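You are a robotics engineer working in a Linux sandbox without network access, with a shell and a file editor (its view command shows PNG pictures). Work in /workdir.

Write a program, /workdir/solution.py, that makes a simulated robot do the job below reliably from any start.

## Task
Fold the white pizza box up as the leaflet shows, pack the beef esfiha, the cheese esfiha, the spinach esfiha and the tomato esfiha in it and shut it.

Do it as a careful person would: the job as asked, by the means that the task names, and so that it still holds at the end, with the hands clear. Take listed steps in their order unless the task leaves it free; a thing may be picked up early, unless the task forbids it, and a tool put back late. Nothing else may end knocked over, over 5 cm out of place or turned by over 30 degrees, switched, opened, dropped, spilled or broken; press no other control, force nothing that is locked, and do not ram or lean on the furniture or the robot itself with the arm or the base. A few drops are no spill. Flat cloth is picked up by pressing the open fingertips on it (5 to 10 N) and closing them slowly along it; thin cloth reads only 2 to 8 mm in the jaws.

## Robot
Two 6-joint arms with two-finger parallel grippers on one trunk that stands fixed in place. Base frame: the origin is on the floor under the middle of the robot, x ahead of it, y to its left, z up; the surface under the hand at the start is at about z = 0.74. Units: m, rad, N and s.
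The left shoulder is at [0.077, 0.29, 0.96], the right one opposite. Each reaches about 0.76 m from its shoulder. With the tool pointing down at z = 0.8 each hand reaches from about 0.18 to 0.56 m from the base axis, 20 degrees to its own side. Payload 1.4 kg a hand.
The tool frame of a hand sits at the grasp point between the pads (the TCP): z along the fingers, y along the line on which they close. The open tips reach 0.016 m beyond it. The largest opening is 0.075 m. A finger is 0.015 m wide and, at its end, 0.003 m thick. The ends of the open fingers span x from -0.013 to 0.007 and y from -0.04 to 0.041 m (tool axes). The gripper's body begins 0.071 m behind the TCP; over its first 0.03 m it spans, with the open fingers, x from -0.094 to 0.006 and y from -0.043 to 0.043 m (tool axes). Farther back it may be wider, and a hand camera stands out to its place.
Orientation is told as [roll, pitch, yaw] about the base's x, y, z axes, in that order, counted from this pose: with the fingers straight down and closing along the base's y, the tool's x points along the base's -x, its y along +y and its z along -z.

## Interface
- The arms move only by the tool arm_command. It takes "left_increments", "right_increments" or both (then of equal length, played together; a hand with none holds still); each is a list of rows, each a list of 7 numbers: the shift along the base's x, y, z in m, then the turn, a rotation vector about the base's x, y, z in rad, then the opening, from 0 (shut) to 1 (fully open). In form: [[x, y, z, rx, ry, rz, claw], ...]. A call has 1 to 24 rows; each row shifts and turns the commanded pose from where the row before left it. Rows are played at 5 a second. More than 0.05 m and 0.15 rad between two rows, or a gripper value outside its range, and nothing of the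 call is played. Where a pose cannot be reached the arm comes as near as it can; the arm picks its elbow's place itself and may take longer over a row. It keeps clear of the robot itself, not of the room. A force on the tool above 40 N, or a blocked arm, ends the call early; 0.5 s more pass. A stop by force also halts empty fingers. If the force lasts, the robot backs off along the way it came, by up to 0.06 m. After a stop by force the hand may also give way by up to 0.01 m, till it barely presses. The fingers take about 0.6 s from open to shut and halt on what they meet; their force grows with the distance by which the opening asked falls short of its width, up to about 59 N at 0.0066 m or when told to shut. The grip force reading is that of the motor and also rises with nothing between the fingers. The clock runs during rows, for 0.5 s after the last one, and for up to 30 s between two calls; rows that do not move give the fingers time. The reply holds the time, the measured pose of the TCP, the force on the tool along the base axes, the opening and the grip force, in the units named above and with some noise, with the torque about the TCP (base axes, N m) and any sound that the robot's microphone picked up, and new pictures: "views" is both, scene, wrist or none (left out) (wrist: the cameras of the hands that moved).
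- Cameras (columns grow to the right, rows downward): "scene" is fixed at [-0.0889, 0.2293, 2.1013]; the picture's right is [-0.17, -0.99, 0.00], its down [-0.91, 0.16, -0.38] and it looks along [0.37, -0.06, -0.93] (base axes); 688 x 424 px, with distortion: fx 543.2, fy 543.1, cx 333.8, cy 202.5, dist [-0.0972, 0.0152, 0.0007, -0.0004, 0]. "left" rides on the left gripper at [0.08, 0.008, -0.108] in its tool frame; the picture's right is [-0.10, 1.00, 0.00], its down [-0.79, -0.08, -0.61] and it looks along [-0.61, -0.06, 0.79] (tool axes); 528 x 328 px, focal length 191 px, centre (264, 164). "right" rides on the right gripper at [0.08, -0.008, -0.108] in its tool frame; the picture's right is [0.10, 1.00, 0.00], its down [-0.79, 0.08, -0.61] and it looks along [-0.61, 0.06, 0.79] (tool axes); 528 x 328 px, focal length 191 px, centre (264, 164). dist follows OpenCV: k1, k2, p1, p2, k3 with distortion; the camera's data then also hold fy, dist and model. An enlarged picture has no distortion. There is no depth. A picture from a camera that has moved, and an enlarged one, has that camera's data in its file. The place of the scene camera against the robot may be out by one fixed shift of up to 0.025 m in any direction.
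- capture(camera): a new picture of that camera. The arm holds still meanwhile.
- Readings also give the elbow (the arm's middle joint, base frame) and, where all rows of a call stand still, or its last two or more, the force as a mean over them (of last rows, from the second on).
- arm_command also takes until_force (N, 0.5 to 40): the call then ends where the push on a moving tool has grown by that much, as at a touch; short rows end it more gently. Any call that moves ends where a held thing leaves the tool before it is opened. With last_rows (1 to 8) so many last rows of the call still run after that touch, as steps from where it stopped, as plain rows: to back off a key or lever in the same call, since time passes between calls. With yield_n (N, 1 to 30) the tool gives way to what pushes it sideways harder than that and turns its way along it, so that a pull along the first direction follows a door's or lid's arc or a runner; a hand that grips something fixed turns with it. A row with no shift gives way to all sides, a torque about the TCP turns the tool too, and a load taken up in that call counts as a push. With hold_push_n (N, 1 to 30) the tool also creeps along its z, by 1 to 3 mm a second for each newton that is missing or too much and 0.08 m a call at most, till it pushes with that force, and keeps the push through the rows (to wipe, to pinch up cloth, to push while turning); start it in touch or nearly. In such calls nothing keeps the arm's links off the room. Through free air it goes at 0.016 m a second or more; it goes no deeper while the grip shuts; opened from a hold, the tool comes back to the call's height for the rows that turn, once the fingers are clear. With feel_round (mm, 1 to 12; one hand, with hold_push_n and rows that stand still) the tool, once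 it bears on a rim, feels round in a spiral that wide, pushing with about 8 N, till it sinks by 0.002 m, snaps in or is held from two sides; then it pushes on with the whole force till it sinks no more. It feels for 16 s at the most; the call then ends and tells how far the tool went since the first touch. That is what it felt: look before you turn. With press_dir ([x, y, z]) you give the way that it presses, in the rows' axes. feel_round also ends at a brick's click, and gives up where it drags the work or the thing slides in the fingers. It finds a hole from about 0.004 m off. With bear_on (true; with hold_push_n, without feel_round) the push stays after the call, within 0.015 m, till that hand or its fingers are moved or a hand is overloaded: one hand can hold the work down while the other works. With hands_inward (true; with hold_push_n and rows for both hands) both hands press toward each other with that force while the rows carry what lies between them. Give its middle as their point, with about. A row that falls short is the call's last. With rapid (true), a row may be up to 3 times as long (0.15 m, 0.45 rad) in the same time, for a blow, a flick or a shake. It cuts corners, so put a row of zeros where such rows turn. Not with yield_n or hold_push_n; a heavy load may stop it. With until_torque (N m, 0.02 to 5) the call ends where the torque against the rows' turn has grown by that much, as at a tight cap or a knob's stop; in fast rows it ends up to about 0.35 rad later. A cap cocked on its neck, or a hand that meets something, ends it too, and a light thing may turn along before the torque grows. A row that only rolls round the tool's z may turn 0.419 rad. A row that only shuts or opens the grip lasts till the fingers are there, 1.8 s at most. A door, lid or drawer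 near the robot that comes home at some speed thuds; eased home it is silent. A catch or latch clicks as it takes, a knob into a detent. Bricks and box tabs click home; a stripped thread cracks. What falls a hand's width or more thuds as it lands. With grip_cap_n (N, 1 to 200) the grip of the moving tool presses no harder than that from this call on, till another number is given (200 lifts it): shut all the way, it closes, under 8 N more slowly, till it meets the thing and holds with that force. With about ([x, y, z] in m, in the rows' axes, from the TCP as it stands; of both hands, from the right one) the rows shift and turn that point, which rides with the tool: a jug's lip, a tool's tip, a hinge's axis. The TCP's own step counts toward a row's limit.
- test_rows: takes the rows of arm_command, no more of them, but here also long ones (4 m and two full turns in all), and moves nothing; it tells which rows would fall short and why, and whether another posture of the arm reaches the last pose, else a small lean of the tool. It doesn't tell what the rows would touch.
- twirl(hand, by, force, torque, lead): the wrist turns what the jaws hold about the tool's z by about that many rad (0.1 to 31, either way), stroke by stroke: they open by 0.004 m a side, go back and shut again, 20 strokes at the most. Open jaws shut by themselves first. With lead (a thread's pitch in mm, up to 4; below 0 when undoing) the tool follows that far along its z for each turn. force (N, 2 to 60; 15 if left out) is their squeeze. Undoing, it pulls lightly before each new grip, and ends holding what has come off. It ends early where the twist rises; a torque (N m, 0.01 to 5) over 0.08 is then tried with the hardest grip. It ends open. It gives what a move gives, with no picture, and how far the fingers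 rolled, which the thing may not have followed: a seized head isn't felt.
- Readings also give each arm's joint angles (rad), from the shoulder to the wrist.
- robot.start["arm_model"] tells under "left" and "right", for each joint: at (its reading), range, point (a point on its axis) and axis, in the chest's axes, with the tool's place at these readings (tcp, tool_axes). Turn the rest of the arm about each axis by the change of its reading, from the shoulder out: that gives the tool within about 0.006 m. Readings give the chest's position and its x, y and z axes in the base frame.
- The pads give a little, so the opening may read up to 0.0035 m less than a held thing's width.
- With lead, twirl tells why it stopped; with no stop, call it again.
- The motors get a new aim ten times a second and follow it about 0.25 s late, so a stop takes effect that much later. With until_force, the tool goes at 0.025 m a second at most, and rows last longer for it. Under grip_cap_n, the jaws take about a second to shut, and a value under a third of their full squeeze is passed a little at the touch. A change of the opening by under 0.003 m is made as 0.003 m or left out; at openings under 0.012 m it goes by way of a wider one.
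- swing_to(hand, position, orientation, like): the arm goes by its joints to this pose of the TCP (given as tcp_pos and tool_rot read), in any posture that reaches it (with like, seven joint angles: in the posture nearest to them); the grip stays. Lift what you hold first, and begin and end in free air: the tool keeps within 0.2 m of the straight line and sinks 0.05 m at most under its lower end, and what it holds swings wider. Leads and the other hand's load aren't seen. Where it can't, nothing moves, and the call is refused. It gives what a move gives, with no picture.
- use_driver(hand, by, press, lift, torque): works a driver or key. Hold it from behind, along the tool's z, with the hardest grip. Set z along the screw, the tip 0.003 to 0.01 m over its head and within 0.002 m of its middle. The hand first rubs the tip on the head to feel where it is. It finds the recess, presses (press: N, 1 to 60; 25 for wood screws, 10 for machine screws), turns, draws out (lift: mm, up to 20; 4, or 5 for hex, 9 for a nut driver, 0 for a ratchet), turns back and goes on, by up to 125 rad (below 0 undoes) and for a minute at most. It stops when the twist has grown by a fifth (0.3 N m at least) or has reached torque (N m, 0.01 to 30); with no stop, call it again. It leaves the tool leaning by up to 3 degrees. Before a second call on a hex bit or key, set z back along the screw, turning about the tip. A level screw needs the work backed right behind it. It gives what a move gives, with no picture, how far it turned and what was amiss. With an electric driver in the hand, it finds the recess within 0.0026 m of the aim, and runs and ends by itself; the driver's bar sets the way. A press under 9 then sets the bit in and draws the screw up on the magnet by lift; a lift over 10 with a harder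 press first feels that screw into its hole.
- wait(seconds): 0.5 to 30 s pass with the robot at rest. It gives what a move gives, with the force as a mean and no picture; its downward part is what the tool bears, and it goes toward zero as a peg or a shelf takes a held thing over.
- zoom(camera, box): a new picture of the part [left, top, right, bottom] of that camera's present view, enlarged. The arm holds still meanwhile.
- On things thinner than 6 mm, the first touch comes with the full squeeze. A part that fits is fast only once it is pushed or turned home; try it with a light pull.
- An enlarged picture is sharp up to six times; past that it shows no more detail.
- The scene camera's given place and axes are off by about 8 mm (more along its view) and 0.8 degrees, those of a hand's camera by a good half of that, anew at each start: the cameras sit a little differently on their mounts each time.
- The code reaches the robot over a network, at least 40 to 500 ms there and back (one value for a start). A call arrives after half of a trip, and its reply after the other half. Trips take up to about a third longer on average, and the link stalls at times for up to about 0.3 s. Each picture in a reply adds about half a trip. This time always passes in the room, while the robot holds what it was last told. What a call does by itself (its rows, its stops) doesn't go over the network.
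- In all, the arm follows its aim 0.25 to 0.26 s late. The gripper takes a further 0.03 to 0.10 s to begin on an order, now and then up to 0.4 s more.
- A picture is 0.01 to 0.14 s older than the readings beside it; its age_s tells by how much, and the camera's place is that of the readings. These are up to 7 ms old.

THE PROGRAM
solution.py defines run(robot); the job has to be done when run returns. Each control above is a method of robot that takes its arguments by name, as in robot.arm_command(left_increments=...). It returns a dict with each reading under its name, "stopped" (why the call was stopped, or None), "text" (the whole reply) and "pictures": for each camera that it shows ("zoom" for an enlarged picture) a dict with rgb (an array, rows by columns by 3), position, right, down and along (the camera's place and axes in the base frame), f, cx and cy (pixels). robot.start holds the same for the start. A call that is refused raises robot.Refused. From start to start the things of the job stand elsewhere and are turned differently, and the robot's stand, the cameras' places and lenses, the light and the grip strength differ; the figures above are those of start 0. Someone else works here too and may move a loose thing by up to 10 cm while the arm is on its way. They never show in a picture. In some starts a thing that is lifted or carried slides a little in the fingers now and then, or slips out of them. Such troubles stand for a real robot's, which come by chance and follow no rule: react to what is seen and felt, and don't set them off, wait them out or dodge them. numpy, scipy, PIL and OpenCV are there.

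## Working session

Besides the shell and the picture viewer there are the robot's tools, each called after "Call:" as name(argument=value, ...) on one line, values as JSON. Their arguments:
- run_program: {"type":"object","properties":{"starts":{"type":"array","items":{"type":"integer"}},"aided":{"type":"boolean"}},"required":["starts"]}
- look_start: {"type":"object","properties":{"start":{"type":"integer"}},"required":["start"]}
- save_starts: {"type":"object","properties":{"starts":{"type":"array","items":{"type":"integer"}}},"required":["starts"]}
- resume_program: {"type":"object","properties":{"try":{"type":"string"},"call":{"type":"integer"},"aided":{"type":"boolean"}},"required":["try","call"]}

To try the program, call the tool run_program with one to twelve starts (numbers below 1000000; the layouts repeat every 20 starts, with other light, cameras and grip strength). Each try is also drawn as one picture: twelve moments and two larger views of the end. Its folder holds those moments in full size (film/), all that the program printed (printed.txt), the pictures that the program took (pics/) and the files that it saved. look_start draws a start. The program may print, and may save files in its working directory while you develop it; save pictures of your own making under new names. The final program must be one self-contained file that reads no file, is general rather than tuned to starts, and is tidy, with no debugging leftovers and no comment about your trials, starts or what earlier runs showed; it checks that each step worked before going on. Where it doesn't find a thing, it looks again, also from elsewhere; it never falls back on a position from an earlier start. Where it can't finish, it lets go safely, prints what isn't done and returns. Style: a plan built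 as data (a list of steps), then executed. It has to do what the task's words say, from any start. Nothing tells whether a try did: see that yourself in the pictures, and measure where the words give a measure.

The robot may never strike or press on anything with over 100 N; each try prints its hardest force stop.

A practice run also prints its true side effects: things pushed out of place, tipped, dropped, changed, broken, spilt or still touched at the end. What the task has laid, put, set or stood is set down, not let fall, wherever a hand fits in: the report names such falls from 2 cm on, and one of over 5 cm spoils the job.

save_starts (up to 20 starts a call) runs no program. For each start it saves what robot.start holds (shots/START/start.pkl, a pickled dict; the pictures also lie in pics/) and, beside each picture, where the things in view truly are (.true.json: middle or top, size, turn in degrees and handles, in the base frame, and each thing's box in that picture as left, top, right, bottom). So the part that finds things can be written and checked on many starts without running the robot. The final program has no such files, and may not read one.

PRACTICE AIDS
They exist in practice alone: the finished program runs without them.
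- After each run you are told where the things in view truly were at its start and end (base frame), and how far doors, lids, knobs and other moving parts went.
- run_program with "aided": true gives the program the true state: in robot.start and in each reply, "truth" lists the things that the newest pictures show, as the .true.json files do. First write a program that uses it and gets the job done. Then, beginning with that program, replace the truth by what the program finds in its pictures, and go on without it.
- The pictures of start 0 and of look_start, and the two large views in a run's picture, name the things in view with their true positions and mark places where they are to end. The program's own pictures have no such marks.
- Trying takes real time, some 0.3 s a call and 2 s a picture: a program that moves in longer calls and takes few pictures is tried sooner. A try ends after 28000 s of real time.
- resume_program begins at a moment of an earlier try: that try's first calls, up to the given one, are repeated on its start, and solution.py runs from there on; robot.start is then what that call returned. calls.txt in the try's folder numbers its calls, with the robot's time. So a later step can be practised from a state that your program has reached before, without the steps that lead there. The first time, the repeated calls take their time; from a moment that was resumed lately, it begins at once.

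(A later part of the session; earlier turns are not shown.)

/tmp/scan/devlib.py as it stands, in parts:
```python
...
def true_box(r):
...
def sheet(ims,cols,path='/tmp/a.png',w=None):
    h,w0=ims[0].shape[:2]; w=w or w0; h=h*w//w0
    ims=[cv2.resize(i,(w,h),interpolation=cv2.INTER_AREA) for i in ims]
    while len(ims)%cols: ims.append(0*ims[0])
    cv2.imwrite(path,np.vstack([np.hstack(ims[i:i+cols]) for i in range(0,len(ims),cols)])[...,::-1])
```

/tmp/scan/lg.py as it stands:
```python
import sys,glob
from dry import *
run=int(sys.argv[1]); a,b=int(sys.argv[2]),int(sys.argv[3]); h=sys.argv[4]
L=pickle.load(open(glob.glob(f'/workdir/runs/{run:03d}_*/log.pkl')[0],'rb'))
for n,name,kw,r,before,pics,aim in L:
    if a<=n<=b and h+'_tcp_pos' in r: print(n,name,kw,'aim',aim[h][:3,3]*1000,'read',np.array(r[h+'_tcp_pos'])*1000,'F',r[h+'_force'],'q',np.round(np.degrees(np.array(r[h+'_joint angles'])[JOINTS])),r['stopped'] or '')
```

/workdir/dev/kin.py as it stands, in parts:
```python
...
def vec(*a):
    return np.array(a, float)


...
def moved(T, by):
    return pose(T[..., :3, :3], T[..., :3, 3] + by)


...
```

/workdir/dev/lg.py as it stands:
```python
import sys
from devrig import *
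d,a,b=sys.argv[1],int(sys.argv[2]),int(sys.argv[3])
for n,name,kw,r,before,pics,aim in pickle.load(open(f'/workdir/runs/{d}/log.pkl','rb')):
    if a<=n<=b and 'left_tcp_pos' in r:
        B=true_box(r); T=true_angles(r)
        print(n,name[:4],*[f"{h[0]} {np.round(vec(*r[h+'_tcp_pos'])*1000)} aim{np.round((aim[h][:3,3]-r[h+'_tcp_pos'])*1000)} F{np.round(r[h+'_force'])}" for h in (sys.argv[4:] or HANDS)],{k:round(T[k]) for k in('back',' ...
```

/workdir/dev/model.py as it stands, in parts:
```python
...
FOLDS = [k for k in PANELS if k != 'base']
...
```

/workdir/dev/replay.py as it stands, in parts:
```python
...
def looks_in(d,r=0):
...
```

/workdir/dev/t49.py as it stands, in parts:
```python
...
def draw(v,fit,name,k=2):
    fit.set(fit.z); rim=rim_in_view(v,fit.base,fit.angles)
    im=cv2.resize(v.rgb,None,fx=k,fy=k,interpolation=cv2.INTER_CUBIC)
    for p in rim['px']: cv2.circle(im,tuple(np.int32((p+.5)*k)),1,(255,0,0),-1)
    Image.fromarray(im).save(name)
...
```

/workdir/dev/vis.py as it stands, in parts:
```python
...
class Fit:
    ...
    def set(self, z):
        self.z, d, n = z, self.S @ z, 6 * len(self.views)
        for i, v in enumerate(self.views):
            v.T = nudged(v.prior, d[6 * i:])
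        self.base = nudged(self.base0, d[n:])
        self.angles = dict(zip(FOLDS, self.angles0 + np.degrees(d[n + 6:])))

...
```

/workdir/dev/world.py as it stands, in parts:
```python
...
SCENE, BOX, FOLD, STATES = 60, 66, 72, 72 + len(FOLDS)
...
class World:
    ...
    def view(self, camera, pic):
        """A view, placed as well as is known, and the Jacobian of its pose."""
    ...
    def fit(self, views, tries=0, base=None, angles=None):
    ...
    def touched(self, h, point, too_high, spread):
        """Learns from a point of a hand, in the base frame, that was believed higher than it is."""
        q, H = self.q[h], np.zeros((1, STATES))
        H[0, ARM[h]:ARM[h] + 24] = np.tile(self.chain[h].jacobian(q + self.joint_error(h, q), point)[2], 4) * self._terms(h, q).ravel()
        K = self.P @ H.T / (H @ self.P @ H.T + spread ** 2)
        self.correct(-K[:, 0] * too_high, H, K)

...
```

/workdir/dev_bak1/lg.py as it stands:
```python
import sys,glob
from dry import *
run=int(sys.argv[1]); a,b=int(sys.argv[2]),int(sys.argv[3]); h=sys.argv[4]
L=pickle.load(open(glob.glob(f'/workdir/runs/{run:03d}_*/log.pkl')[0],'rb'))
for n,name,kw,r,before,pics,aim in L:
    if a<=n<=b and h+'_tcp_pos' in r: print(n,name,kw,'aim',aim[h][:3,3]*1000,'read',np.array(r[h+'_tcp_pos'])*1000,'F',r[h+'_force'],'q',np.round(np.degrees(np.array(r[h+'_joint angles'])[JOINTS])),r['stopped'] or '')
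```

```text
truly, at the end (base frame, m): white pizza box middle [0.372, 0.056, 0.741], turned -6.0 degrees; white pizza box left back ear middle [0.317, 0.155, 0.766], turned to 89.4 degrees (shut 90.0, open 0.0); white pizza box left lid wing middle [0.286, 0.069, 0.767], turned to 90.5 degrees (shut 90.0, open 0.0); white pizza box back wall middle [0.381, 0.153, 0.766], turned to 88.1 degrees (shut 90.0, open 0.0); white pizza box left side middle [0.281, 0.065, 0.766], turned to 89.5 degrees (shut 90.0, open 0.0); white pizza box lid middle [0.372, 0.063, 0.786], turned to 94.0 degrees (shut 90.0, open 0.0); white pizza box wall top middle [0.362, -0.037, 0.79], turned to 80.7 degrees (shut 90.0, open 0.0); white pizza box inner wall middle [0.363, -0.033, 0.767], turned to 98.3 degrees (shut 90.0, open 0.0); white pizza box right side middle [0.463, 0.047, 0.766], turned to 89.5 degrees (shut 90.0, open 0.0); white pizza box front wall middle [0.362, -0.04, 0.766], turned to 89.5 degrees (shut 90.0, open 0.0); white pizza box right front ear middle [0.425, -0.043, 0.766], turned to 89.6 degrees (shut 90.0, open 0.0); esfiha tray middle [0.512, -0.164, 0.744], turned 93.0 degrees
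truly, parts that move: white pizza box left side turns from 90 (shut) to 0 (open) degrees: 0 at the start, 0 to 144.8 on the way, 89.5 at the end; white pizza box left back ear turns from 90 (shut) to 0 (open) degrees: 0 at the start, -24 to 163.5 on the way, 89.4 at the end; white pizza box left front ear turns from 90 (shut) to 0 (open) degrees: -0 at the start, -24 to 161.5 on the way, 89.6 at the end; white pizza box back wall turns from 90 (shut) to 0 (open) degrees: -0 at the start, -0.3 to 90.5 on the way, 88.1 at the end; white pizza box left lid wing turns from 90 (shut) to 0 (open) degrees: 0 at the start, 0 to 161.4 on the way, 90.5 at the end; white pizza box front wall turns from 90 (shut) to 0 (open) degrees: -0 at the start, -0.4 to 90.6 on the way, 89.5 at the end; white pizza box lid turns from 90 (shut) to 0 (open) degrees: -0 at the start, -0.1 to 94 on the way, 94 at the end; white pizza box wall top turns from 90 (shut) to 0 (open) degrees: -0 at the start, -0.2 to 97.3 on the way, 80.7 at the end
TIME 1315 cpu 137 sim 1306 {'arm_command': 929, 'wait': 126, 'capture': 59, 'zoom': 2}

start 57: the program ran to its end; ended at 1315 s after 674 calls; force stops 0; side effects: none; picture: runs/082_start57/film.png
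truly, at the start (base frame, m): white pizza box middle [0.381, 0.153, 0.741], turned 14.0 degrees; beef esfiha middle [0.253, -0.211, 0.752], turned -97.0 degrees; white pizza box inside top [0.381, 0.155, 0.743], turned 14.0 degrees; cheese esfiha middle [0.327, -0.163, 0.752], turned -27.0 degrees; spinach esfiha middle [0.388, -0.227, 0.752], turned 43.0 degrees; tomato esfiha middle [0.462, -0.179, 0.752], turned 113.0 degrees; esfiha tray middle [0.358, -0.195, 0.744], turned -97.0 degrees; white pizza box left front ear middle [0.299, 0.006, 0.741], turned to -0.0 degrees (shut 90.0, open 0.0); white pizza box left side middle [0.269, 0.125, 0.741], turned to 0.0 degrees (shut 90.0, open 0.0); white pizza box front wall middle [0.41, 0.036, 0.741], turned to -0.0 degrees (shut 90.0, open 0.0); white pizza box wall top middle [0.417, 0.009, 0.741], turned to -0.0 degrees (shut 90.0, open 0.0); white pizza box inner wall middle [0.424, -0.017, 0.741], turned to 0.0 degrees (shut 90.0, open 0.0); white pizza box left back ear middle [0.24, 0.242, 0.741], turned to 0.0 degrees (shut 90.0, open 0.0); white pizza box back wall middle [0.352, 0.27, 0.741], turned to -0.0 degrees (shut 90.0, open 0.0); white pizza box right front ear middle [0.523, 0.062, 0.741], turned to -0.0 degrees (shut 90.0, open 0.0); white pizza box right side middle [0.494, 0.181, 0.741], turned to 0.0 degrees (shut 90.0, open 0.0)
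truly, at the end (base frame, m): white pizza box middle [0.384, 0.06, 0.741], turned -7.0 degrees; white pizza box inside top [0.384, 0.062, 0.743], turned -7.0 degrees; white pizza box left lid wing middle [0.298, 0.076, 0.767], turned to 89.1 degrees (shut 90.0, open 0.0); white pizza box back wall middle [0.397, 0.157, 0.766], turned to 87.6 degrees (shut 90.0, open 0.0); white pizza box left side middle [0.293, 0.072, 0.766], turned to 89.6 degrees (shut 90.0, open 0.0); white pizza box lid middle [0.385, 0.067, 0.786], turned to 94.4 degrees (shut 90.0, open 0.0); white pizza box wall top middle [0.372, -0.032, 0.79], turned to 79.8 degrees (shut 90.0, open 0.0); white pizza box inner wall middle [0.373, -0.029, 0.767], turned to 99.2 degrees (shut 90.0, open 0.0); white pizza box right side middle [0.475, 0.049, 0.766], turned to 89.6 degrees (shut 90.0, open 0.0); white pizza box front wall middle [0.372, -0.036, 0.766], turned to 89.5 degrees (shut 90.0, open 0.0); esfiha tray middle [0.358, -0.195, 0.744], turned -97.0 degrees; pizza box leaflet middle [0.651, -0.056, 0.873], turned -91.0 degrees
truly, parts that move: white pizza box left front ear turns from 90 (shut) to 0 (open) degrees: -0 at the start, -23.3 to 163.3 on the way, 89.6 at the end; white pizza box left side turns from 90 (shut) to 0 (open) degrees: 0 at the start, 0 to 144.5 on the way, 89.6 at the end; white pizza box front wall turns from 90 (shut) to 0 (open) degrees: -0 at the start, -0.1 to 91.5 on the way, 89.5 at the end; white pizza box wall top turns from 90 (shut) to 0 (open) degrees: -0 at the start, -0.3 to 97.4 on the way, 79.8 at the end; white pizza box inner wall turns from 90 (shut) to 0 (open) degrees: 0 at the start, -0.1 to 109.6 on the way, 99.2 at the end; white pizza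 box left back ear turns from 90 (shut) to 0 (open) degrees: 0 at the start, -23.3 to 163.2 on the way, 89.9 at the end; white pizza box back wall turns from 90 (shut) to 0 (open) degrees: -0 at the start, -1.2 to 90.5 on the way, 87.6 at the end; white pizza box right front ear turns from 90 (shut) to 0 (open) degrees: -0 at the start, -25.7 to 157.2 on the way, 89.6 at the end
While trying to fold in the far wing: the edge slipped off the finger.
While trying to fold in the far wing: a pose is out of reach.
TIME 1396 cpu 147 sim 1315 {'arm_command': 1001, 'wait': 112, 'capture': 52, 'zoom': 2}

start 58: the program ran to its end; ended at 1060 s after 588 calls; force stops 0; side effects: none; picture: runs/082_start58/film.png
truly, at the start (base frame, m): white pizza box middle [0.421, 0.049, 0.741], turned -6.0 degrees; beef esfiha middle [0.299, -0.26, 0.752], turned -102.0 degrees; white pizza box inside top [0.421, 0.05, 0.743], turned -6.0 degrees; cheese esfiha middle [0.377, -0.219, 0.752], turned -32.0 degrees; spinach esfiha middle [0.433, -0.288, 0.752], turned 38.0 degrees; tomato esfiha middle [0.511, -0.247, 0.752], turned 108.0 degrees; white pizza box left side middle [0.306, 0.061, 0.741], turned to 0.0 degrees (shut 90.0, open 0.0); white pizza box left front ear middle [0.294, -0.061, 0.741], turned to -0.0 degrees (shut 90.0, open 0.0); white pizza box left back ear middle [0.318, 0.18, 0.741], turned to 0.0 degrees (shut 90.0, open 0.0); white pizza box front wall middle [0.409, -0.071, 0.741], turned to -0.0 degrees (shut 90.0, open 0.0); esfiha tray middle [0.405, -0.253, 0.744], turned -102.0 degrees; white pizza box wall top middle [0.406, -0.099, 0.741], turned to -0.0 degrees (shut 90.0, open 0.0); white pizza box back wall middle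 [0.433, 0.169, 0.741], turned to -0.0 degrees (shut 90.0, open 0.0); white pizza box inner wall middle [0.403, -0.125, 0.741], turned to 0.0 degrees (shut 90.0, open 0.0); white pizza box left lid wing middle [0.34, 0.298, 0.741], turned to 0.0 degrees (shut 90.0, open 0.0); white pizza box right side middle [0.536, 0.037, 0.741], turned to 0.0 degrees (shut 90.0, open 0.0)
truly, at the end (base frame, m): white pizza box middle [0.366, 0.127, 0.741], turned -1.0 degrees; white pizza box inside top [0.366, 0.128, 0.743], turned -1.0 degrees; white pizza box left back ear middle [0.302, 0.22, 0.766], turned to 91.2 degrees (shut 90.0, open 0.0); white pizza box back wall middle [0.367, 0.223, 0.766], turned to 89.3 degrees (shut 90.0, open 0.0); white pizza box left lid wing middle [0.278, 0.13, 0.767], turned to 87.8 degrees (shut 90.0, open 0.0); white pizza box left side middle [0.274, 0.127, 0.766], turned to 89.5 degrees (shut 90.0, open 0.0); white pizza box lid middle [0.366, 0.132, 0.786], turned to 92.8 degrees (shut 90.0, open 0.0); esfiha tray middle [0.405, -0.253, 0.744], turned -102.0 degrees; white pizza box wall top middle [0.365, 0.033, 0.79], turned to 80.4 degrees (shut 90.0, open 0.0); white pizza box right side middle [0.458, 0.126, 0.766], turned to 89.5 degrees (shut 90.0, open 0.0); white pizza box lid flap middle [0.365, 0.041, 0.763], turned to 87.3 degrees (shut 90.0, open 0.0); white pizza box inner wall middle [0.365, 0.037, 0.767], turned to 98.6 degrees (shut 90.0, open 0.0); white pizza box front wall middle [0.365, 0.03, 0.766], turned to 89.5 degrees (shut 90.0, open 0.0)
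truly, parts that move: white pizza box left side turns from 90 (shut) to 0 (open) degrees: 0 at the start, 0 to 146.8 on the way, 89.5 at the end; white pizza box left front ear turns from 90 (shut) to 0 (open) degrees: -0 at the start, -27.9 to 157.5 on the way, 89.6 at the end; white pizza box left back ear turns from 90 (shut) to 0 (open) degrees: 0 at the start, -27.9 to 163.6 on the way, 91.2 at the end; white pizza box front wall turns from 90 (shut) to 0 (open) degrees: -0 at the start, -1.2 to 90.7 on the way, 89.5 at the end; white pizza box wall top turns from 90 (shut) to 0 (open) degrees: -0 at the start, -0.5 to 97.2 on the way, 80.4 at the end; white pizza box back wall turns from 90 (shut) to 0 (open) degrees: -0 at the start, -0.9 to 90.5 on the way, 89.3 at the end; white pizza box inner wall turns from 90 (shut) to 0 (open) degrees: 0 at the start, -0.1 to 100.2 on the way, 98.6 at the end; white pizza box left lid wing turns from 90 (shut) to 0 (open) degrees: 0 at the start, 0 to 152.3 on the way, 87.8 at the end
TIME 1080 cpu 119 sim 1060 {'arm_command': 754, 'wait': 99, 'capture': 42, 'zoom': 1}

start 30: the program ran to its end; ended at 1310 s after 681 calls; force stops 0; side effects: none; picture: runs/082_start30/film.png
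truly, at the start (base frame, m): white pizza box middle [0.51, 0.199, 0.741], turned 18.0 degrees; beef esfiha middle [0.468, -0.176, 0.752], turned -85.0 degrees; white pizza box inside top [0.51, 0.201, 0.743], turned 18.0 degrees; cheese esfiha middle [0.531, -0.115, 0.752], turned -15.0 degrees; spinach esfiha middle [0.604, -0.165, 0.752], turned 55.0 degrees; tomato esfiha middle [0.667, -0.104, 0.752], turned 125.0 degrees; white pizza box left side middle [0.4, 0.164, 0.741], turned to 0.0 degrees (shut 90.0, open 0.0); white pizza box left front ear middle [0.438, 0.047, 0.741], turned to -0.0 degrees (shut 90.0, open 0.0); white pizza box left back ear middle [0.364, 0.278, 0.741], turned to 0.0 degrees (shut 90.0, open 0.0); white pizza box front wall middle [0.547, 0.084, 0.741], turned to -0.0 degrees (shut 90.0, open 0.0); white pizza box wall top middle [0.556, 0.058, 0.741], turned to -0.0 degrees (shut 90.0, open 0.0); white pizza box back wall middle [0.473, 0.314, 0.741], turned to -0.0 degrees (shut 90.0, open 0.0); white pizza box inner wall middle [0.564, 0.033, 0.741], turned to 0.0 degrees (shut 90.0, open 0.0); white pizza box left lid wing middle [0.336, 0.395, 0.741], turned to 0.0 degrees (shut 90.0, open 0.0); white pizza box right side middle [0.62, 0.235, 0.741], turned to 0.0 degrees (shut 90.0, open 0.0); white pizza box lid middle [0.438, 0.424, 0.741], turned to 0.0 degrees (shut 90.0, open 0.0)
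truly, at the end (base frame, m): white pizza box middle [0.41, 0.099, 0.741], turned 0.0 degrees; white pizza box inside top [0.41, 0.101, 0.743], turned 0.0 degrees; white pizza box left back ear middle [0.345, 0.192, 0.766], turned to 89.8 degrees (shut 90.0, open 0.0); white pizza box back wall middle [0.41, 0.196, 0.766], turned to 89.0 degrees (shut 90.0, open 0.0); white pizza box left lid wing middle [0.324, 0.102, 0.767], turned to 92.9 degrees (shut 90.0, open 0.0); white pizza box left side middle [0.318, 0.099, 0.766], turned to 89.5 degrees (shut 90.0, open 0.0); white pizza box lid middle [0.41, 0.105, 0.786], turned to 93.1 degrees (shut 90.0, open 0.0); white pizza box right back ear middle [0.475, 0.192, 0.766], turned to 90.9 degrees (shut 90.0, open 0.0); white pizza box wall top middle [0.41, 0.006, 0.79], turned to 80.2 degrees (shut 90.0, open 0.0); white pizza box right side middle [0.502, 0.099, 0.766], turned to 89.5 degrees (shut 90.0, open 0.0); white pizza box inner wall middle [0.41, 0.01, 0.767], turned to 98.8 degrees (shut 90.0, open 0.0); white pizza box front wall middle [0.41, 0.002, 0.766], turned to 89.5 degrees (shut 90.0, open 0.0); white pizza box right front ear middle [0.473, 0.006, 0.766], turned to 89.6 degrees (shut 90.0, open 0.0)
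truly, parts that move: white pizza box left side turns from 90 (shut) to 0 (open) degrees: 0 at the start, 0 to 146 on the way, 89.5 at the end; white pizza box left front ear turns from 90 (shut) to 0 (open) degrees: -0 at the start, -27.5 to 159.4 on the way, 89.6 at the end; white pizza box left back ear turns from 90 (shut) to 0 (open) degrees: 0 at the start, -27.5 to 163.6 on the way, 89.8 at the end; white pizza box front wall turns from 90 (shut) to 0 (open) degrees: -0 at the start, -12.9 to 90.8 on the way, 89.5 at the end; white pizza box wall top turns from 90 (shut) to 0 (open) degrees: -0 at the start, -0.4 to 97.5 on the way, 80.2 at the end; white pizza box back wall turns from 90 (shut) to 0 (open) degrees: -0 at the start, -1.8 to 90.5 on the way, 89 at the end; white pizza box inner wall turns from 90 (shut) to 0 (open) degrees: 0 at the start, 0 to 109.1 on the way, 98.8 at the end; white pizza box left lid wing turns from 90 (shut) to 0 (open) degrees: 0 at the start, 0 to 167.4 on the way, 92.9 at the end
TIME 1369 cpu 138 sim 1310 {'arm_command': 995, 'wait': 120, 'capture': 56, 'zoom': 2}

start 22: the program ran to its end; ended at 1134 s after 614 calls; force stops 0; side effects: none; picture: runs/082_start22/film.png
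truly, at the start (base frame, m): white pizza box middle [0.276, 0.16, 0.741], turned 9.0 degrees; beef esfiha middle [0.431, -0.145, 0.752], turned 109.0 degrees; white pizza box inside top [0.276, 0.161, 0.743], turned 9.0 degrees; cheese esfiha middle [0.385, -0.22, 0.752], turned 179.0 degrees; spinach esfiha middle [0.302, -0.19, 0.752], turned -111.0 degrees; tomato esfiha middle [0.256, -0.265, 0.752], turned -41.0 degrees; white pizza box front wall middle [0.296, 0.041, 0.741], turned to -0.0 degrees (shut 90.0, open 0.0); white pizza box wall top middle [0.3, 0.014, 0.741], turned to -0.0 degrees (shut 90.0, open 0.0); white pizza box inner wall middle [0.305, -0.013, 0.741], turned to 0.0 degrees (shut 90.0, open 0.0); esfiha tray middle [0.344, -0.205, 0.744], turned 109.0 degrees; white pizza box left front ear middle [0.182, 0.02, 0.741], turned to -0.0 degrees (shut 90.0, open 0.0); white pizza box right front ear middle [0.41, 0.058, 0.741], turned to -0.0 degrees (shut 90.0, open 0.0); white pizza box left side middle [0.162, 0.141, 0.741], turned to 0.0 degrees (shut 90.0, open 0.0); white pizza box right side middle [0.39, 0.179, 0.741], turned to 0.0 degrees (shut 90.0, open 0.0); white pizza box back wall middle [0.256, 0.279, 0.741], turned to -0.0 degrees (shut 90.0, open 0.0); white pizza box right back ear middle [0.37, 0.297, 0.741], turned to 0.0 degrees (shut 90.0, open 0.0)
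truly, at the end (base frame, m): white pizza box middle [0.338, 0.078, 0.741], turned 1.0 degrees; white pizza box inside top [0.338, 0.08, 0.743], turned 1.0 degrees; white pizza box left lid wing middle [0.232, 0.081, 0.803], turned to -7.1 degrees (shut 90.0, open 0.0); white pizza box left back ear middle [0.271, 0.17, 0.766], turned to 90.5 degrees (shut 90.0, open 0.0); white pizza box lid middle [0.338, 0.086, 0.8], turned to 85.8 degrees (shut 90.0, open 0.0); white pizza box back wall middle [0.336, 0.176, 0.766], turned to 87.3 degrees (shut 90.0, open 0.0); white pizza box left side middle [0.246, 0.077, 0.766], turned to 89.0 degrees (shut 90.0, open 0.0); white pizza box right back ear middle [0.401, 0.173, 0.766], turned to 89.7 degrees (shut 90.0, open 0.0); white pizza box right side middle [0.43, 0.08, 0.766], turned to 89.2 degrees (shut 90.0, open 0.0); esfiha tray middle [0.343, -0.205, 0.744], turned 109.0 degrees; white pizza box front wall middle [0.34, -0.019, 0.766], turned to 89.5 degrees (shut 90.0, open 0.0)
truly, parts that move: white pizza box front wall turns from 90 (shut) to 0 (open) degrees: -0 at the start, -2 to 90.6 on the way, 89.5 at the end; white pizza box wall top turns from 90 (shut) to 0 (open) degrees: -0 at the start, -0.3 to 97.6 on the way, 80.8 at the end; white pizza box inner wall turns from 90 (shut) to 0 (open) degrees: 0 at the start, 0 to 109.3 on the way, 98.2 at the end; white pizza box left front ear turns from 90 (shut) to 0 (open) degrees: -0 at the start, -25.1 to 160.4 on the way, 89.6 at the end; white pizza box right front ear turns from 90 (shut) to 0 (open) degrees: -0 at the start, -28.5 to 155.8 on the way, 89.6 at the end; white pizza box left side turns from 90 (shut) to 0 (open) degrees: 0 at the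 start, 0 to 145.2 on the way, 89 at the end; white pizza box right side turns from 90 (shut) to 0 (open) degrees: 0 at the start, 0 to 146.9 on the way, 89.2 at the end; white pizza box back wall turns from 90 (shut) to 0 (open) degrees: -0 at the start, -0.5 to 90.5 on the way, 87.3 at the end
While trying to fold in the near wing: stopped in row 1 (right hand): the arm was blocked; the commanded pose is now the measured one.
TIME 1170 cpu 144 sim 1134 {'arm_command': 803, 'wait': 93, 'capture': 44, 'zoom': 2}

start 25: the program ran to its end; ended at 1268 s after 616 calls; force stops 0; side effects: none; picture: runs/082_start25/film.png
truly, at the start (base frame, m): white pizza box middle [0.507, 0.164, 0.741], turned -1.0 degrees; beef esfiha middle [0.556, -0.124, 0.752], turned 78.0 degrees; white pizza box inside top [0.507, 0.166, 0.743], turned -1.0 degrees; cheese esfiha middle [0.478, -0.165, 0.752], turned 148.0 degrees; spinach esfiha middle [0.423, -0.096, 0.752], turned -142.0 degrees; tomato esfiha middle [0.345, -0.137, 0.752], turned -72.0 degrees; esfiha tray middle [0.451, -0.131, 0.744], turned 78.0 degrees; white pizza box left side middle [0.391, 0.166, 0.741], turned to 0.0 degrees (shut 90.0, open 0.0); white pizza box left front ear middle [0.389, 0.044, 0.741], turned to -0.0 degrees (shut 90.0, open 0.0); white pizza box inner wall middle [0.503, -0.011, 0.741], turned to 0.0 degrees (shut 90.0, open 0.0); white pizza box wall top middle [0.504, 0.016, 0.741], turned to -0.0 degrees (shut 90.0, open 0.0); white pizza box left back ear middle [0.394, 0.286, 0.741], turned to 0.0 degrees (shut 90.0, open 0.0); white pizza box front wall middle [0.505, 0.043, 0.741], turned to -0.0 degrees (shut 90.0, open 0.0); white pizza box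 back wall middle [0.509, 0.285, 0.741], turned to -0.0 degrees (shut 90.0, open 0.0); white pizza box right front ear middle [0.62, 0.039, 0.741], turned to -0.0 degrees (shut 90.0, open 0.0); white pizza box left lid wing middle [0.406, 0.405, 0.741], turned to 0.0 degrees (shut 90.0, open 0.0)
truly, at the end (base frame, m): white pizza box middle [0.412, 0.083, 0.741], turned -9.0 degrees; white pizza box left back ear middle [0.363, 0.185, 0.766], turned to 90.6 degrees (shut 90.0, open 0.0); white pizza box back wall middle [0.427, 0.179, 0.766], turned to 88.3 degrees (shut 90.0, open 0.0); white pizza box left lid wing middle [0.326, 0.101, 0.767], turned to 89.3 degrees (shut 90.0, open 0.0); white pizza box left side middle [0.321, 0.097, 0.766], turned to 89.5 degrees (shut 90.0, open 0.0); white pizza box lid middle [0.413, 0.089, 0.786], turned to 93.7 degrees (shut 90.0, open 0.0); white pizza box right back ear middle [0.49, 0.165, 0.766], turned to 90.7 degrees (shut 90.0, open 0.0); white pizza box wall top middle [0.397, -0.009, 0.79], turned to 80.9 degrees (shut 90.0, open 0.0); white pizza box right lid wing middle [0.498, 0.073, 0.767], turned to 92.3 degrees (shut 90.0, open 0.0); white pizza box right side middle [0.502, 0.069, 0.766], turned to 89.5 degrees (shut 90.0, open 0.0); white pizza box inner wall middle [0.398, -0.006, 0.767], turned to 98.1 degrees (shut 90.0, open 0.0); white pizza box front wall middle [0.397, -0.013, 0.766], turned to 89.5 degrees (shut 90.0, open 0.0); white pizza box right front ear middle [0.459, -0.019, 0.766], turned to 89.6 degrees (shut 90.0, open 0.0); esfiha tray middle [0.451, -0.131, 0.744], turned 78.0 degrees
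truly, parts that move: white pizza box left side turns from 90 (shut) to 0 (open) degrees: 0 at the start, 0 to 145.9 on the way, 89.5 at the end; white pizza box left front ear turns from 90 (shut) to 0 (open) degrees: -0 at the start, -27.2 to 163 on the way, 89.6 at the end; white pizza box inner wall turns from 90 (shut) to 0 (open) degrees: 0 at the start, 0 to 108.7 on the way, 98.1 at the end; white pizza box wall top turns from 90 (shut) to 0 (open) degrees: -0 at the start, -0.3 to 97.3 on the way, 80.9 at the end; white pizza box left back ear turns from 90 (shut) to 0 (open) degrees: 0 at the start, -27.1 to 160.6 on the way, 90.6 at the end; white pizza box front wall turns from 90 (shut) to 0 (open) degrees: -0 at the start, -2.2 to 90.9 on the way, 89.5 at the end; white pizza box back wall turns from 90 (shut) to 0 (open) degrees: -0 at the start, -0.2 to 90.5 on the way, 88.3 at the end; white pizza box right front ear turns from 90 (shut) to 0 (open) degrees: -0 at the start, -23.6 to 154.7 on the way, 89.6 at the end
TIME 1268 cpu 113 sim 1267 {'arm_command': 929, 'wait': 114, 'capture': 56, 'zoom': 2}

start 32: the program ran to its end; ended at 1346 s after 656 calls; force stops 0; side effects: none; picture: runs/082_start32/film.png
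truly, at the start (base frame, m): white pizza box middle [0.468, 0.239, 0.741], turned 16.0 degrees; beef esfiha middle [0.407, -0.183, 0.752], turned -84.0 degrees; white pizza box inside top [0.467, 0.24, 0.743], turned 16.0 degrees; cheese esfiha middle [0.468, -0.12, 0.752], turned -14.0 degrees; spinach esfiha middle [0.542, -0.169, 0.752], turned 56.0 degrees; tomato esfiha middle [0.604, -0.106, 0.752], turned 126.0 degrees; white pizza box left side middle [0.356, 0.207, 0.741], turned to 0.0 degrees (shut 90.0, open 0.0); white pizza box left front ear middle [0.39, 0.09, 0.741], turned to -0.0 degrees (shut 90.0, open 0.0); white pizza box left back ear middle [0.324, 0.323, 0.741], turned to 0.0 degrees (shut 90.0, open 0.0); white pizza box front wall middle [0.501, 0.122, 0.741], turned to -0.0 degrees (shut 90.0, open 0.0); white pizza box wall top middle [0.508, 0.096, 0.741], turned to -0.0 degrees (shut 90.0, open 0.0); white pizza box inner wall middle [0.515, 0.07, 0.741], turned to 0.0 degrees (shut 90.0, open 0.0); white pizza box back wall middle [0.435, 0.355, 0.741], turned to -0.0 degrees (shut 90.0, open 0.0); white pizza box right side middle [0.579, 0.27, 0.741], turned to 0.0 degrees (shut 90.0, open 0.0); white pizza box right front ear middle [0.612, 0.152, 0.741], turned to -0.0 degrees (shut 90.0, open 0.0); white pizza box left lid wing middle [0.301, 0.441, 0.741], turned to 0.0 degrees (shut 90.0, open 0.0)
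truly, at the end (base frame, m): white pizza box middle [0.368, 0.061, 0.741], turned -6.0 degrees; white pizza box back wall middle [0.378, 0.157, 0.766], turned to 89.0 degrees (shut 90.0, open 0.0); white pizza box left lid wing middle [0.282, 0.073, 0.767], turned to 89.7 degrees (shut 90.0, open 0.0); white pizza box left side middle [0.277, 0.07, 0.766], turned to 89.5 degrees (shut 90.0, open 0.0); white pizza box lid middle [0.369, 0.067, 0.786], turned to 93.0 degrees (shut 90.0, open 0.0); white pizza box right back ear middle [0.442, 0.146, 0.766], turned to 91.7 degrees (shut 90.0, open 0.0); white pizza box wall top middle [0.359, -0.032, 0.79], turned to 79.2 degrees (shut 90.0, open 0.0); white pizza box right lid wing middle [0.454, 0.056, 0.767], turned to 94.4 degrees (shut 90.0, open 0.0); white pizza box right side middle [0.46, 0.052, 0.766], turned to 89.5 degrees (shut 90.0, open 0.0); white pizza box inner wall middle [0.36, -0.028, 0.767], turned to 99.8 degrees (shut 90.0, open 0.0); white pizza box front wall middle [0.359, -0.035, 0.766], turned to 89.5 degrees (shut 90.0, open 0.0); white pizza box right front ear middle [0.421, -0.038, 0.766], turned to 89.6 degrees (shut 90.0, open 0.0); esfiha tray middle [0.505, -0.145, 0.744], turned -84.0 degrees
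truly, parts that move: white pizza box left side turns from 90 (shut) to 0 (open) degrees: 0 at the start, 0 to 149.3 on the way, 89.5 at the end; white pizza box left front ear turns from 90 (shut) to 0 (open) degrees: -0 at the start, -38.6 to 163.1 on the way, 89.6 at the end; white pizza box left back ear turns from 90 (shut) to 0 (open) degrees: 0 at the start, -38.5 to 163.2 on the way, 89.8 at the end; white pizza box front wall turns from 90 (shut) to 0 (open) degrees: -0 at the start, -1.7 to 90.8 on the way, 89.5 at the end; white pizza box wall top turns from 90 (shut) to 0 (open) degrees: -0 at the start, -0.4 to 97.4 on the way, 79.2 at the end; white pizza box inner wall turns from 90 (shut) to 0 (open) degrees: 0 at the start, -0.1 to 109.4 on the way, 99.8 at the end; white pizza box back wall turns from 90 (shut) to 0 (open) degrees: -0 at the start, -2.1 to 90.5 on the way, 89 at the end; white pizza box right side turns from 90 (shut) to 0 (open) degrees: 0 at the start, 0 to 146.7 on the way, 89.5 at the end
While trying to roll the front wall over the ears: the edge slipped off the finger.
TIME 1376 cpu 157 sim 1345 {'arm_command': 965, 'wait': 123, 'capture': 56, 'zoom': 2}
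```

```bash
cd /workdir/runs/082_start22; awk '/== fold in the (near|far) wing/,0' brief.txt | cut -c1-200 | head -60
```

```text
== fold in the far wing 0.9 @332 658s
332 plan ('left', [0.92], array([ 10.,   1.,   5., -15.]), array([ -9.5, 208.8])) 
370 box [371. 129.   1.] [13.9  1.4 -0.1] 
== fold in the near wing 1.6 @370 724s
370 plan ('left', [1.6], array([10.,  0.,  5., 15.]), array([ -1. , 220.8])) 
STOP 397 stopped in row 1 (right hand): the arm was blocked; the commanded pose is now the measured
397 BACK OFF stopped in row 1 (right hand): the arm was blocked; the commanded pose is now th
MOVED 401 white pizza [-15. -45.   4.]
MOVED 402 white pizza [ -7. -11.  -5.]
406 box [354.  76.   2.] [17.1 -0.5  0.4] wingF=93(+0)
410 box [348.  73.   1.] [11.  -3.  -0.5] wingN=1(+88)
== raise the back wall and the lid 1.0 @410 800s
410 plan (0.9578928582074275, array([  0.,   0.,  10., -15.]), array([  5.5, -27.1])) 
449 box [351.  76.   1.] [13.2 -0.3 -0.1] wingN=1(+86) lid=9(-2) back=33(+1)
== fold in the flap 0.5 @449 870s
449 plan ('left', [0.46, 30.0], array([  1.,  30.,   0., 130.]), array([-0.1, -0. ])) 
461 pinched l [  0.5 285.8 158.8] F [-0.  0. -1.] 2.2  [13.1 -0.6 -0.3]
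472 box [352.  77.   1.] [14.2 -0.  -0.1] wingN=1(+86) flap=68(-4) back=25(+1)
== pack the beef esfiha 0.1 @472 926s
476 plan (array([ 24., -10., -10.]), 0.19) 
482 shift [-0.6 -0.6  0.   0.   0.   0. ] 
489 gripped r [  92.3 -221.1    7.8] F [0. 0. 0.] (51.4, 5.7)  [14.2 -0.2 -0.4]
499 box [354.  78.   1.] [15.9  1.2 -0.2] wingN=1(+86)
== pack the cheese esfiha 0.2 @499 966s
503 plan (array([ 0., 40., 80.]), 0.29) 
509 shift [-0.2  1.   0.   0.   0.   0. ] 
517 gripped r [  42.1 -294.8    7.5] F [-1.  0. -0.] (52.1, 6.4)  [15.5  1.3 -0. ]
527 box [354.  79.   1.] [16.1  1.8 -0.1] wingN=1(+86)
== pack the spinach esfiha 0.2 @527 1014s
531 plan (array([  0., -40., -80.]), 0.24) 
537 shift [-0.2 -3.5  0.   0.   0.   0. ] 
545 gripped r [ -39.2 -266.5    7.7] F [ 0. -0. -0.] (52.2, 7.1)  [16.   1.7 -0.2]
555 box [354.  78.   1.] [16.4  1.6 -0.2] wingN=1(+86)
== pack the tomato esfiha 0.0 @555 1059s
559 plan (array([  0., -40., -10.]), 0.1) 
565 shift [ 1.  -5.6  0.   0.   0.   0. ] 
573 gripped r [ -84.4 -342.9    7.2] F [ 1. -0.  1.] (51.4, 7.2)  [15.9  1.5 -0.1]
583 box [354.  78.   1.] [16.2  1.1 -0.2] wingN=1(+86)
== shut the lid 0.4 @583 1107s
614 box [357.  79.  -0.] [19.   0.7 -1. ] wingN=-7(+94) lid=86(+2) back=87(-3) flap=91(-5)
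== end @614 1170s
TIME 1170 cpu 144 sim 1134 {'arm_command': 803, 'wait': 93, 'capture': 44, 'zoom': 2}
```

View /workdir/runs/082_start22/film.png

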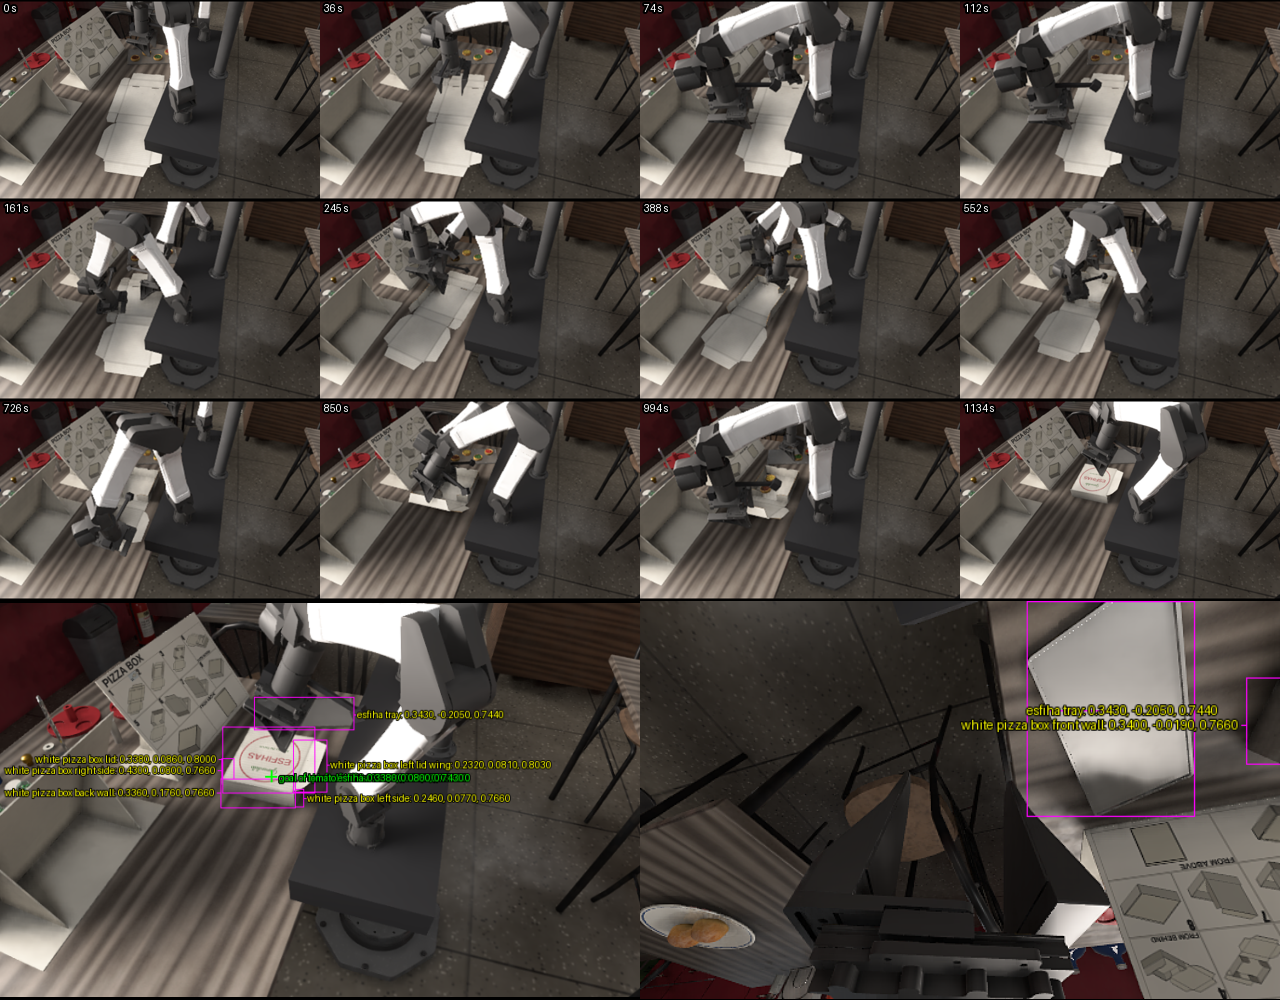

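```bash
cd /workdir/runs/082_start22; awk '/== fold in the near wing/,/== raise the back/' trace.txt | cut -c1-190; cd /workdir/dev; python3 lg.py 082_start22 392 403 | cut -c1-220; cat replay.py | cut -c1-200
```

```text
== fold in the near wing 1.6 @370 724s
370 plan ('left', [1.6], array([10.,  0.,  5., 15.]), array([ -1. , 220.8])) 
376 see (0.96, 28) [13.9  1.4 -0.2]
380 felt r [  6.  218.8   4.4] F [-2. -3. 10.] [12.   9.8  0.2] wingF=93 [12.5  1.8 -0.2]
383 see (0.97, 46) [12.5  1.8 -0.2]
390 felt l [-141.9  249.     0.9] F [ 0. -1.  7.] [20.   8.1  0.3]  [12.8  2.  -0.3]
391 in l [-132.3  248.1    0.3] F [-18.  -1.   0.]  wingN=1 [13.3  1.5 -0.1]
392 prise l [-132.5  248.     2.6] F [-12.   1.  -3.] [-5.9  2.   0.5] wingN=4 [13.3  1.5 -0.1]
393 prise l [-132.6  247.9    2.6] F [-15.   2.  -1.] [-6.   1.9 -0.6]  [13.3  1.5 -0.1]
394 prise l [-132.7  248.     3.5] F [-11.   2.  -4.] [-6.1  2.  -0. ] wingN=6 [13.3  1.5 -0.1]
395 prise l [-131.4  248.4    3.8] F [-17.   2.   1.] [-4.8  2.4  0.2]  [13.3  1.5 -0.1]
396 prise l [-130.2  248.5    8.1] F [-16.   4.  -5.] [-4.   2.5  0.5] wingN=12 [13.3  1.5 -0.1]
STOP 397 stopped in row 1 (right hand): the arm was blocked; the commanded pose is now the measured
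397 BACK OFF stopped in row 1 (right hand): the arm was blocked; the commanded pose is now th
MOVED 401 white pizza [-15. -45.   4.]
MOVED 402 white pizza [ -7. -11.  -5.]
406 locate (0.74, 71) [32.3 53.5 -0.1]
406 box [354.  76.   2.] [17.1 -0.5  0.4] wingF=93(+0)
410 locate (0.73, 48) [17.1 -0.5  0.4]
410 box [348.  73.   1.] [11.  -3.  -0.5] wingN=1(+88)
== raise the back wall and the lid 1.0 @410 800s
392 arm_ l [264. 384. 760.] aim[62. 14. 14.] F[-12.   1.  -3.] r [347. 325. 726.] aim[-66. -75. -76.] F[ 9. -2. 23.] {'back': 0, 'lid': 0} 
393 arm_ l [264. 384. 760.] aim[62. 14. 16.] F[-15.   2.  -1.] r [347. 325. 726.] aim[-66. -75. -76.] F[10. -1. 23.] {'back': 0, 'lid': 0} 
394 arm_ l [264. 384. 761.] aim[62. 14. 15.] F[-12.   2.  -4.] r [347. 325. 726.] aim[-66. -75. -76.] F[ 9. -3. 23.] {'back': 0, 'lid': 0} 
395 arm_ l [266. 379. 761.] aim[53. 10.  7.] F[-17.   2.   1.] r [348. 325. 726.] aim[-66. -75. -76.] F[10. -1. 23.] {'back': 0, 'lid': 0} 
396 arm_ l [267. 379. 766.] aim[52.  7.  9.] F[-16.   3.  -5.] r [348. 325. 726.] aim[-66. -75. -76.] F[ 9. -2. 23.] {'back': 0, 'lid': 0} 
397 arm_ l [259. 378. 768.] aim[61.  9. 10.] F[ 0.  1. -2.] r [358. 339. 745.] aim[-77. -88. -95.] F[-2. -4.  5.] {'back': 0, 'lid': 0} stopped in row 1 (ri
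398 arm_ l [264. 380. 768.] aim[-6. -1.  0.] F[ 1.  1. -1.] r [358. 339. 746.] aim[ 0.  0. -1.] F[ 0. -2.  3.] {'back': 0, 'lid': 0} 
399 arm_ l [266. 388. 818.] aim[-8. -1. -0.] F[ 1.  2. -2.] r [358. 339. 746.] aim[ 0.  0. -1.] F[-0. -2.  4.] {'back': 0, 'lid': 0} 
400 arm_ l [266. 389. 818.] aim[-8. -1. -0.] F[ 1.  1. -1.] r [359. 343. 755.] aim[-0. -4. -9.] F[2. 3. 6.] {'back': 0, 'lid': 0} 
401 arm_ l [266. 389. 818.] aim[-8. -1. -0.] F[ 0.  0. -1.] r [347. 299. 766.] aim[ 9. 11. 16.] F[ 5.  8. -2.] {'back': 0, 'lid': 0} 
402 arm_ l [266. 389. 818.] aim[-8. -1. -0.] F[ 1. -0. -0.] r [ 264. -421.  930.] aim[-12.   7.  27.] F[ 2. -1.  0.] {'back': 0, 'lid': 0} 
403 arm_ l [266. 389. 818.] aim[-8. -1. -0.] F[-1.  0. -1.] r [ 241. -426.  938.] aim[11. 13. 19.] F[-1.  1. -3.] {'back': 0, 'lid': 0} 
from devrig import *
import glob, copy
def looks(runs):
    for r in runs:
        for d in sorted(glob.glob(f'/workdir/runs/{r:03d}_*')):
            yield from looks_in(d,r)
def looks_in(d,r=0):
    if not os.path.exists(d+'/log.pkl'): return
    S=sorted(glob.glob(d+'/state_*.pkl'))
    s=int(d.split('start')[1]); start=pickle.load(open(S[0],'rb'))['start'] if S else pickle.load(open(f'/workdir/shots/{s}/start.pkl','rb'))
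    last=None
    for e in pickle.load(open(d+'/log.pkl','rb')):
        n,name,kw,rep,before,pics=e[:6]
        if 'left_tcp_pos' in rep: last=rep
        if name=='capture' and before is not None and last is not None:
            W=World(start); W.note(last)
            for k,v in before.items(): setattr(W,k,copy.deepcopy(v))
            W.P=W.P.astype(float)
            yield r,n,W,kw['camera'],pics[kw['camera']],rep
```

```bash
cd /workdir/dev; cat > t78.py <<'E'
from replay import *
import sys
d=sys.argv[1]; ns=[int(x) for x in sys.argv[2].split(',')]; name=sys.argv[3]; ims=[]
for r,n,W,h,pic,rep in looks_in('/workdir/runs/'+d):
    if n in ns:
        v=W.view(h,pic); print(n,h,'believed',round(W.angles[name]),'sd',round(np.degrees(W.P[FOLD+FOLDS.index(name)][FOLD+FOLDS.index(name)]**.5),1))
        B=true_box(rep); base=W.base if np.linalg.norm((B-W.base)[:2,3])<.03 else moved(B,vec(.014,0,0))
        best=W.fit([v],2,base)
        for a in (0,22,45,68,89,110):
            f=W.fit([v],0,best.base,{**best.angles,name:a}); f.set(f.z)
            _,rim,off,clear=f.found[0]; m=rim['panel']==name; hit=clear*np.exp(-off**2/1.5)
            print('  ',a,'->',round(f.angles[name]),'score',round(f.score,1),'share',round(f.share,2),'n',m.sum(),'own share',round((hit*rim['weight'])[m].sum()/(rim['weight'][m].sum()+1e-9),2))
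            if a in(0,89): ims.append(draw(v,f.base,f.angles))
sheet(ims,2,w=640)
E
python3 t78.py 082_start22 406,410 wingN
```

```text
406 left believed 0 sd 10.0
   0 -> 0 score 62.3 share 0.71 n 0 own share 0.0
   22 -> 22 score 62.3 share 0.71 n 0 own share 0.0
   45 -> 45 score 62.3 share 0.71 n 0 own share 0.0
   68 -> 68 score 62.3 share 0.71 n 0 own share 0.0
   89 -> 89 score 62.3 share 0.71 n 0 own share 0.0
   110 -> 110 score 62.3 share 0.71 n 0 own share 0.0
410 left believed 0 sd 10.0
   0 -> 0 score 35.1 share 0.62 n 2 own share 0.98
   22 -> 23 score 36.8 share 0.62 n 3 own share 0.99
   45 -> 43 score 35.4 share 0.62 n 3 own share 0.92
   68 -> 67 score 34.6 share 0.61 n 3 own share 0.48
   89 -> 89 score 32.9 share 0.6 n 4 own share 0.1
   110 -> 107 score 33.9 share 0.61 n 5 own share 0.34
```

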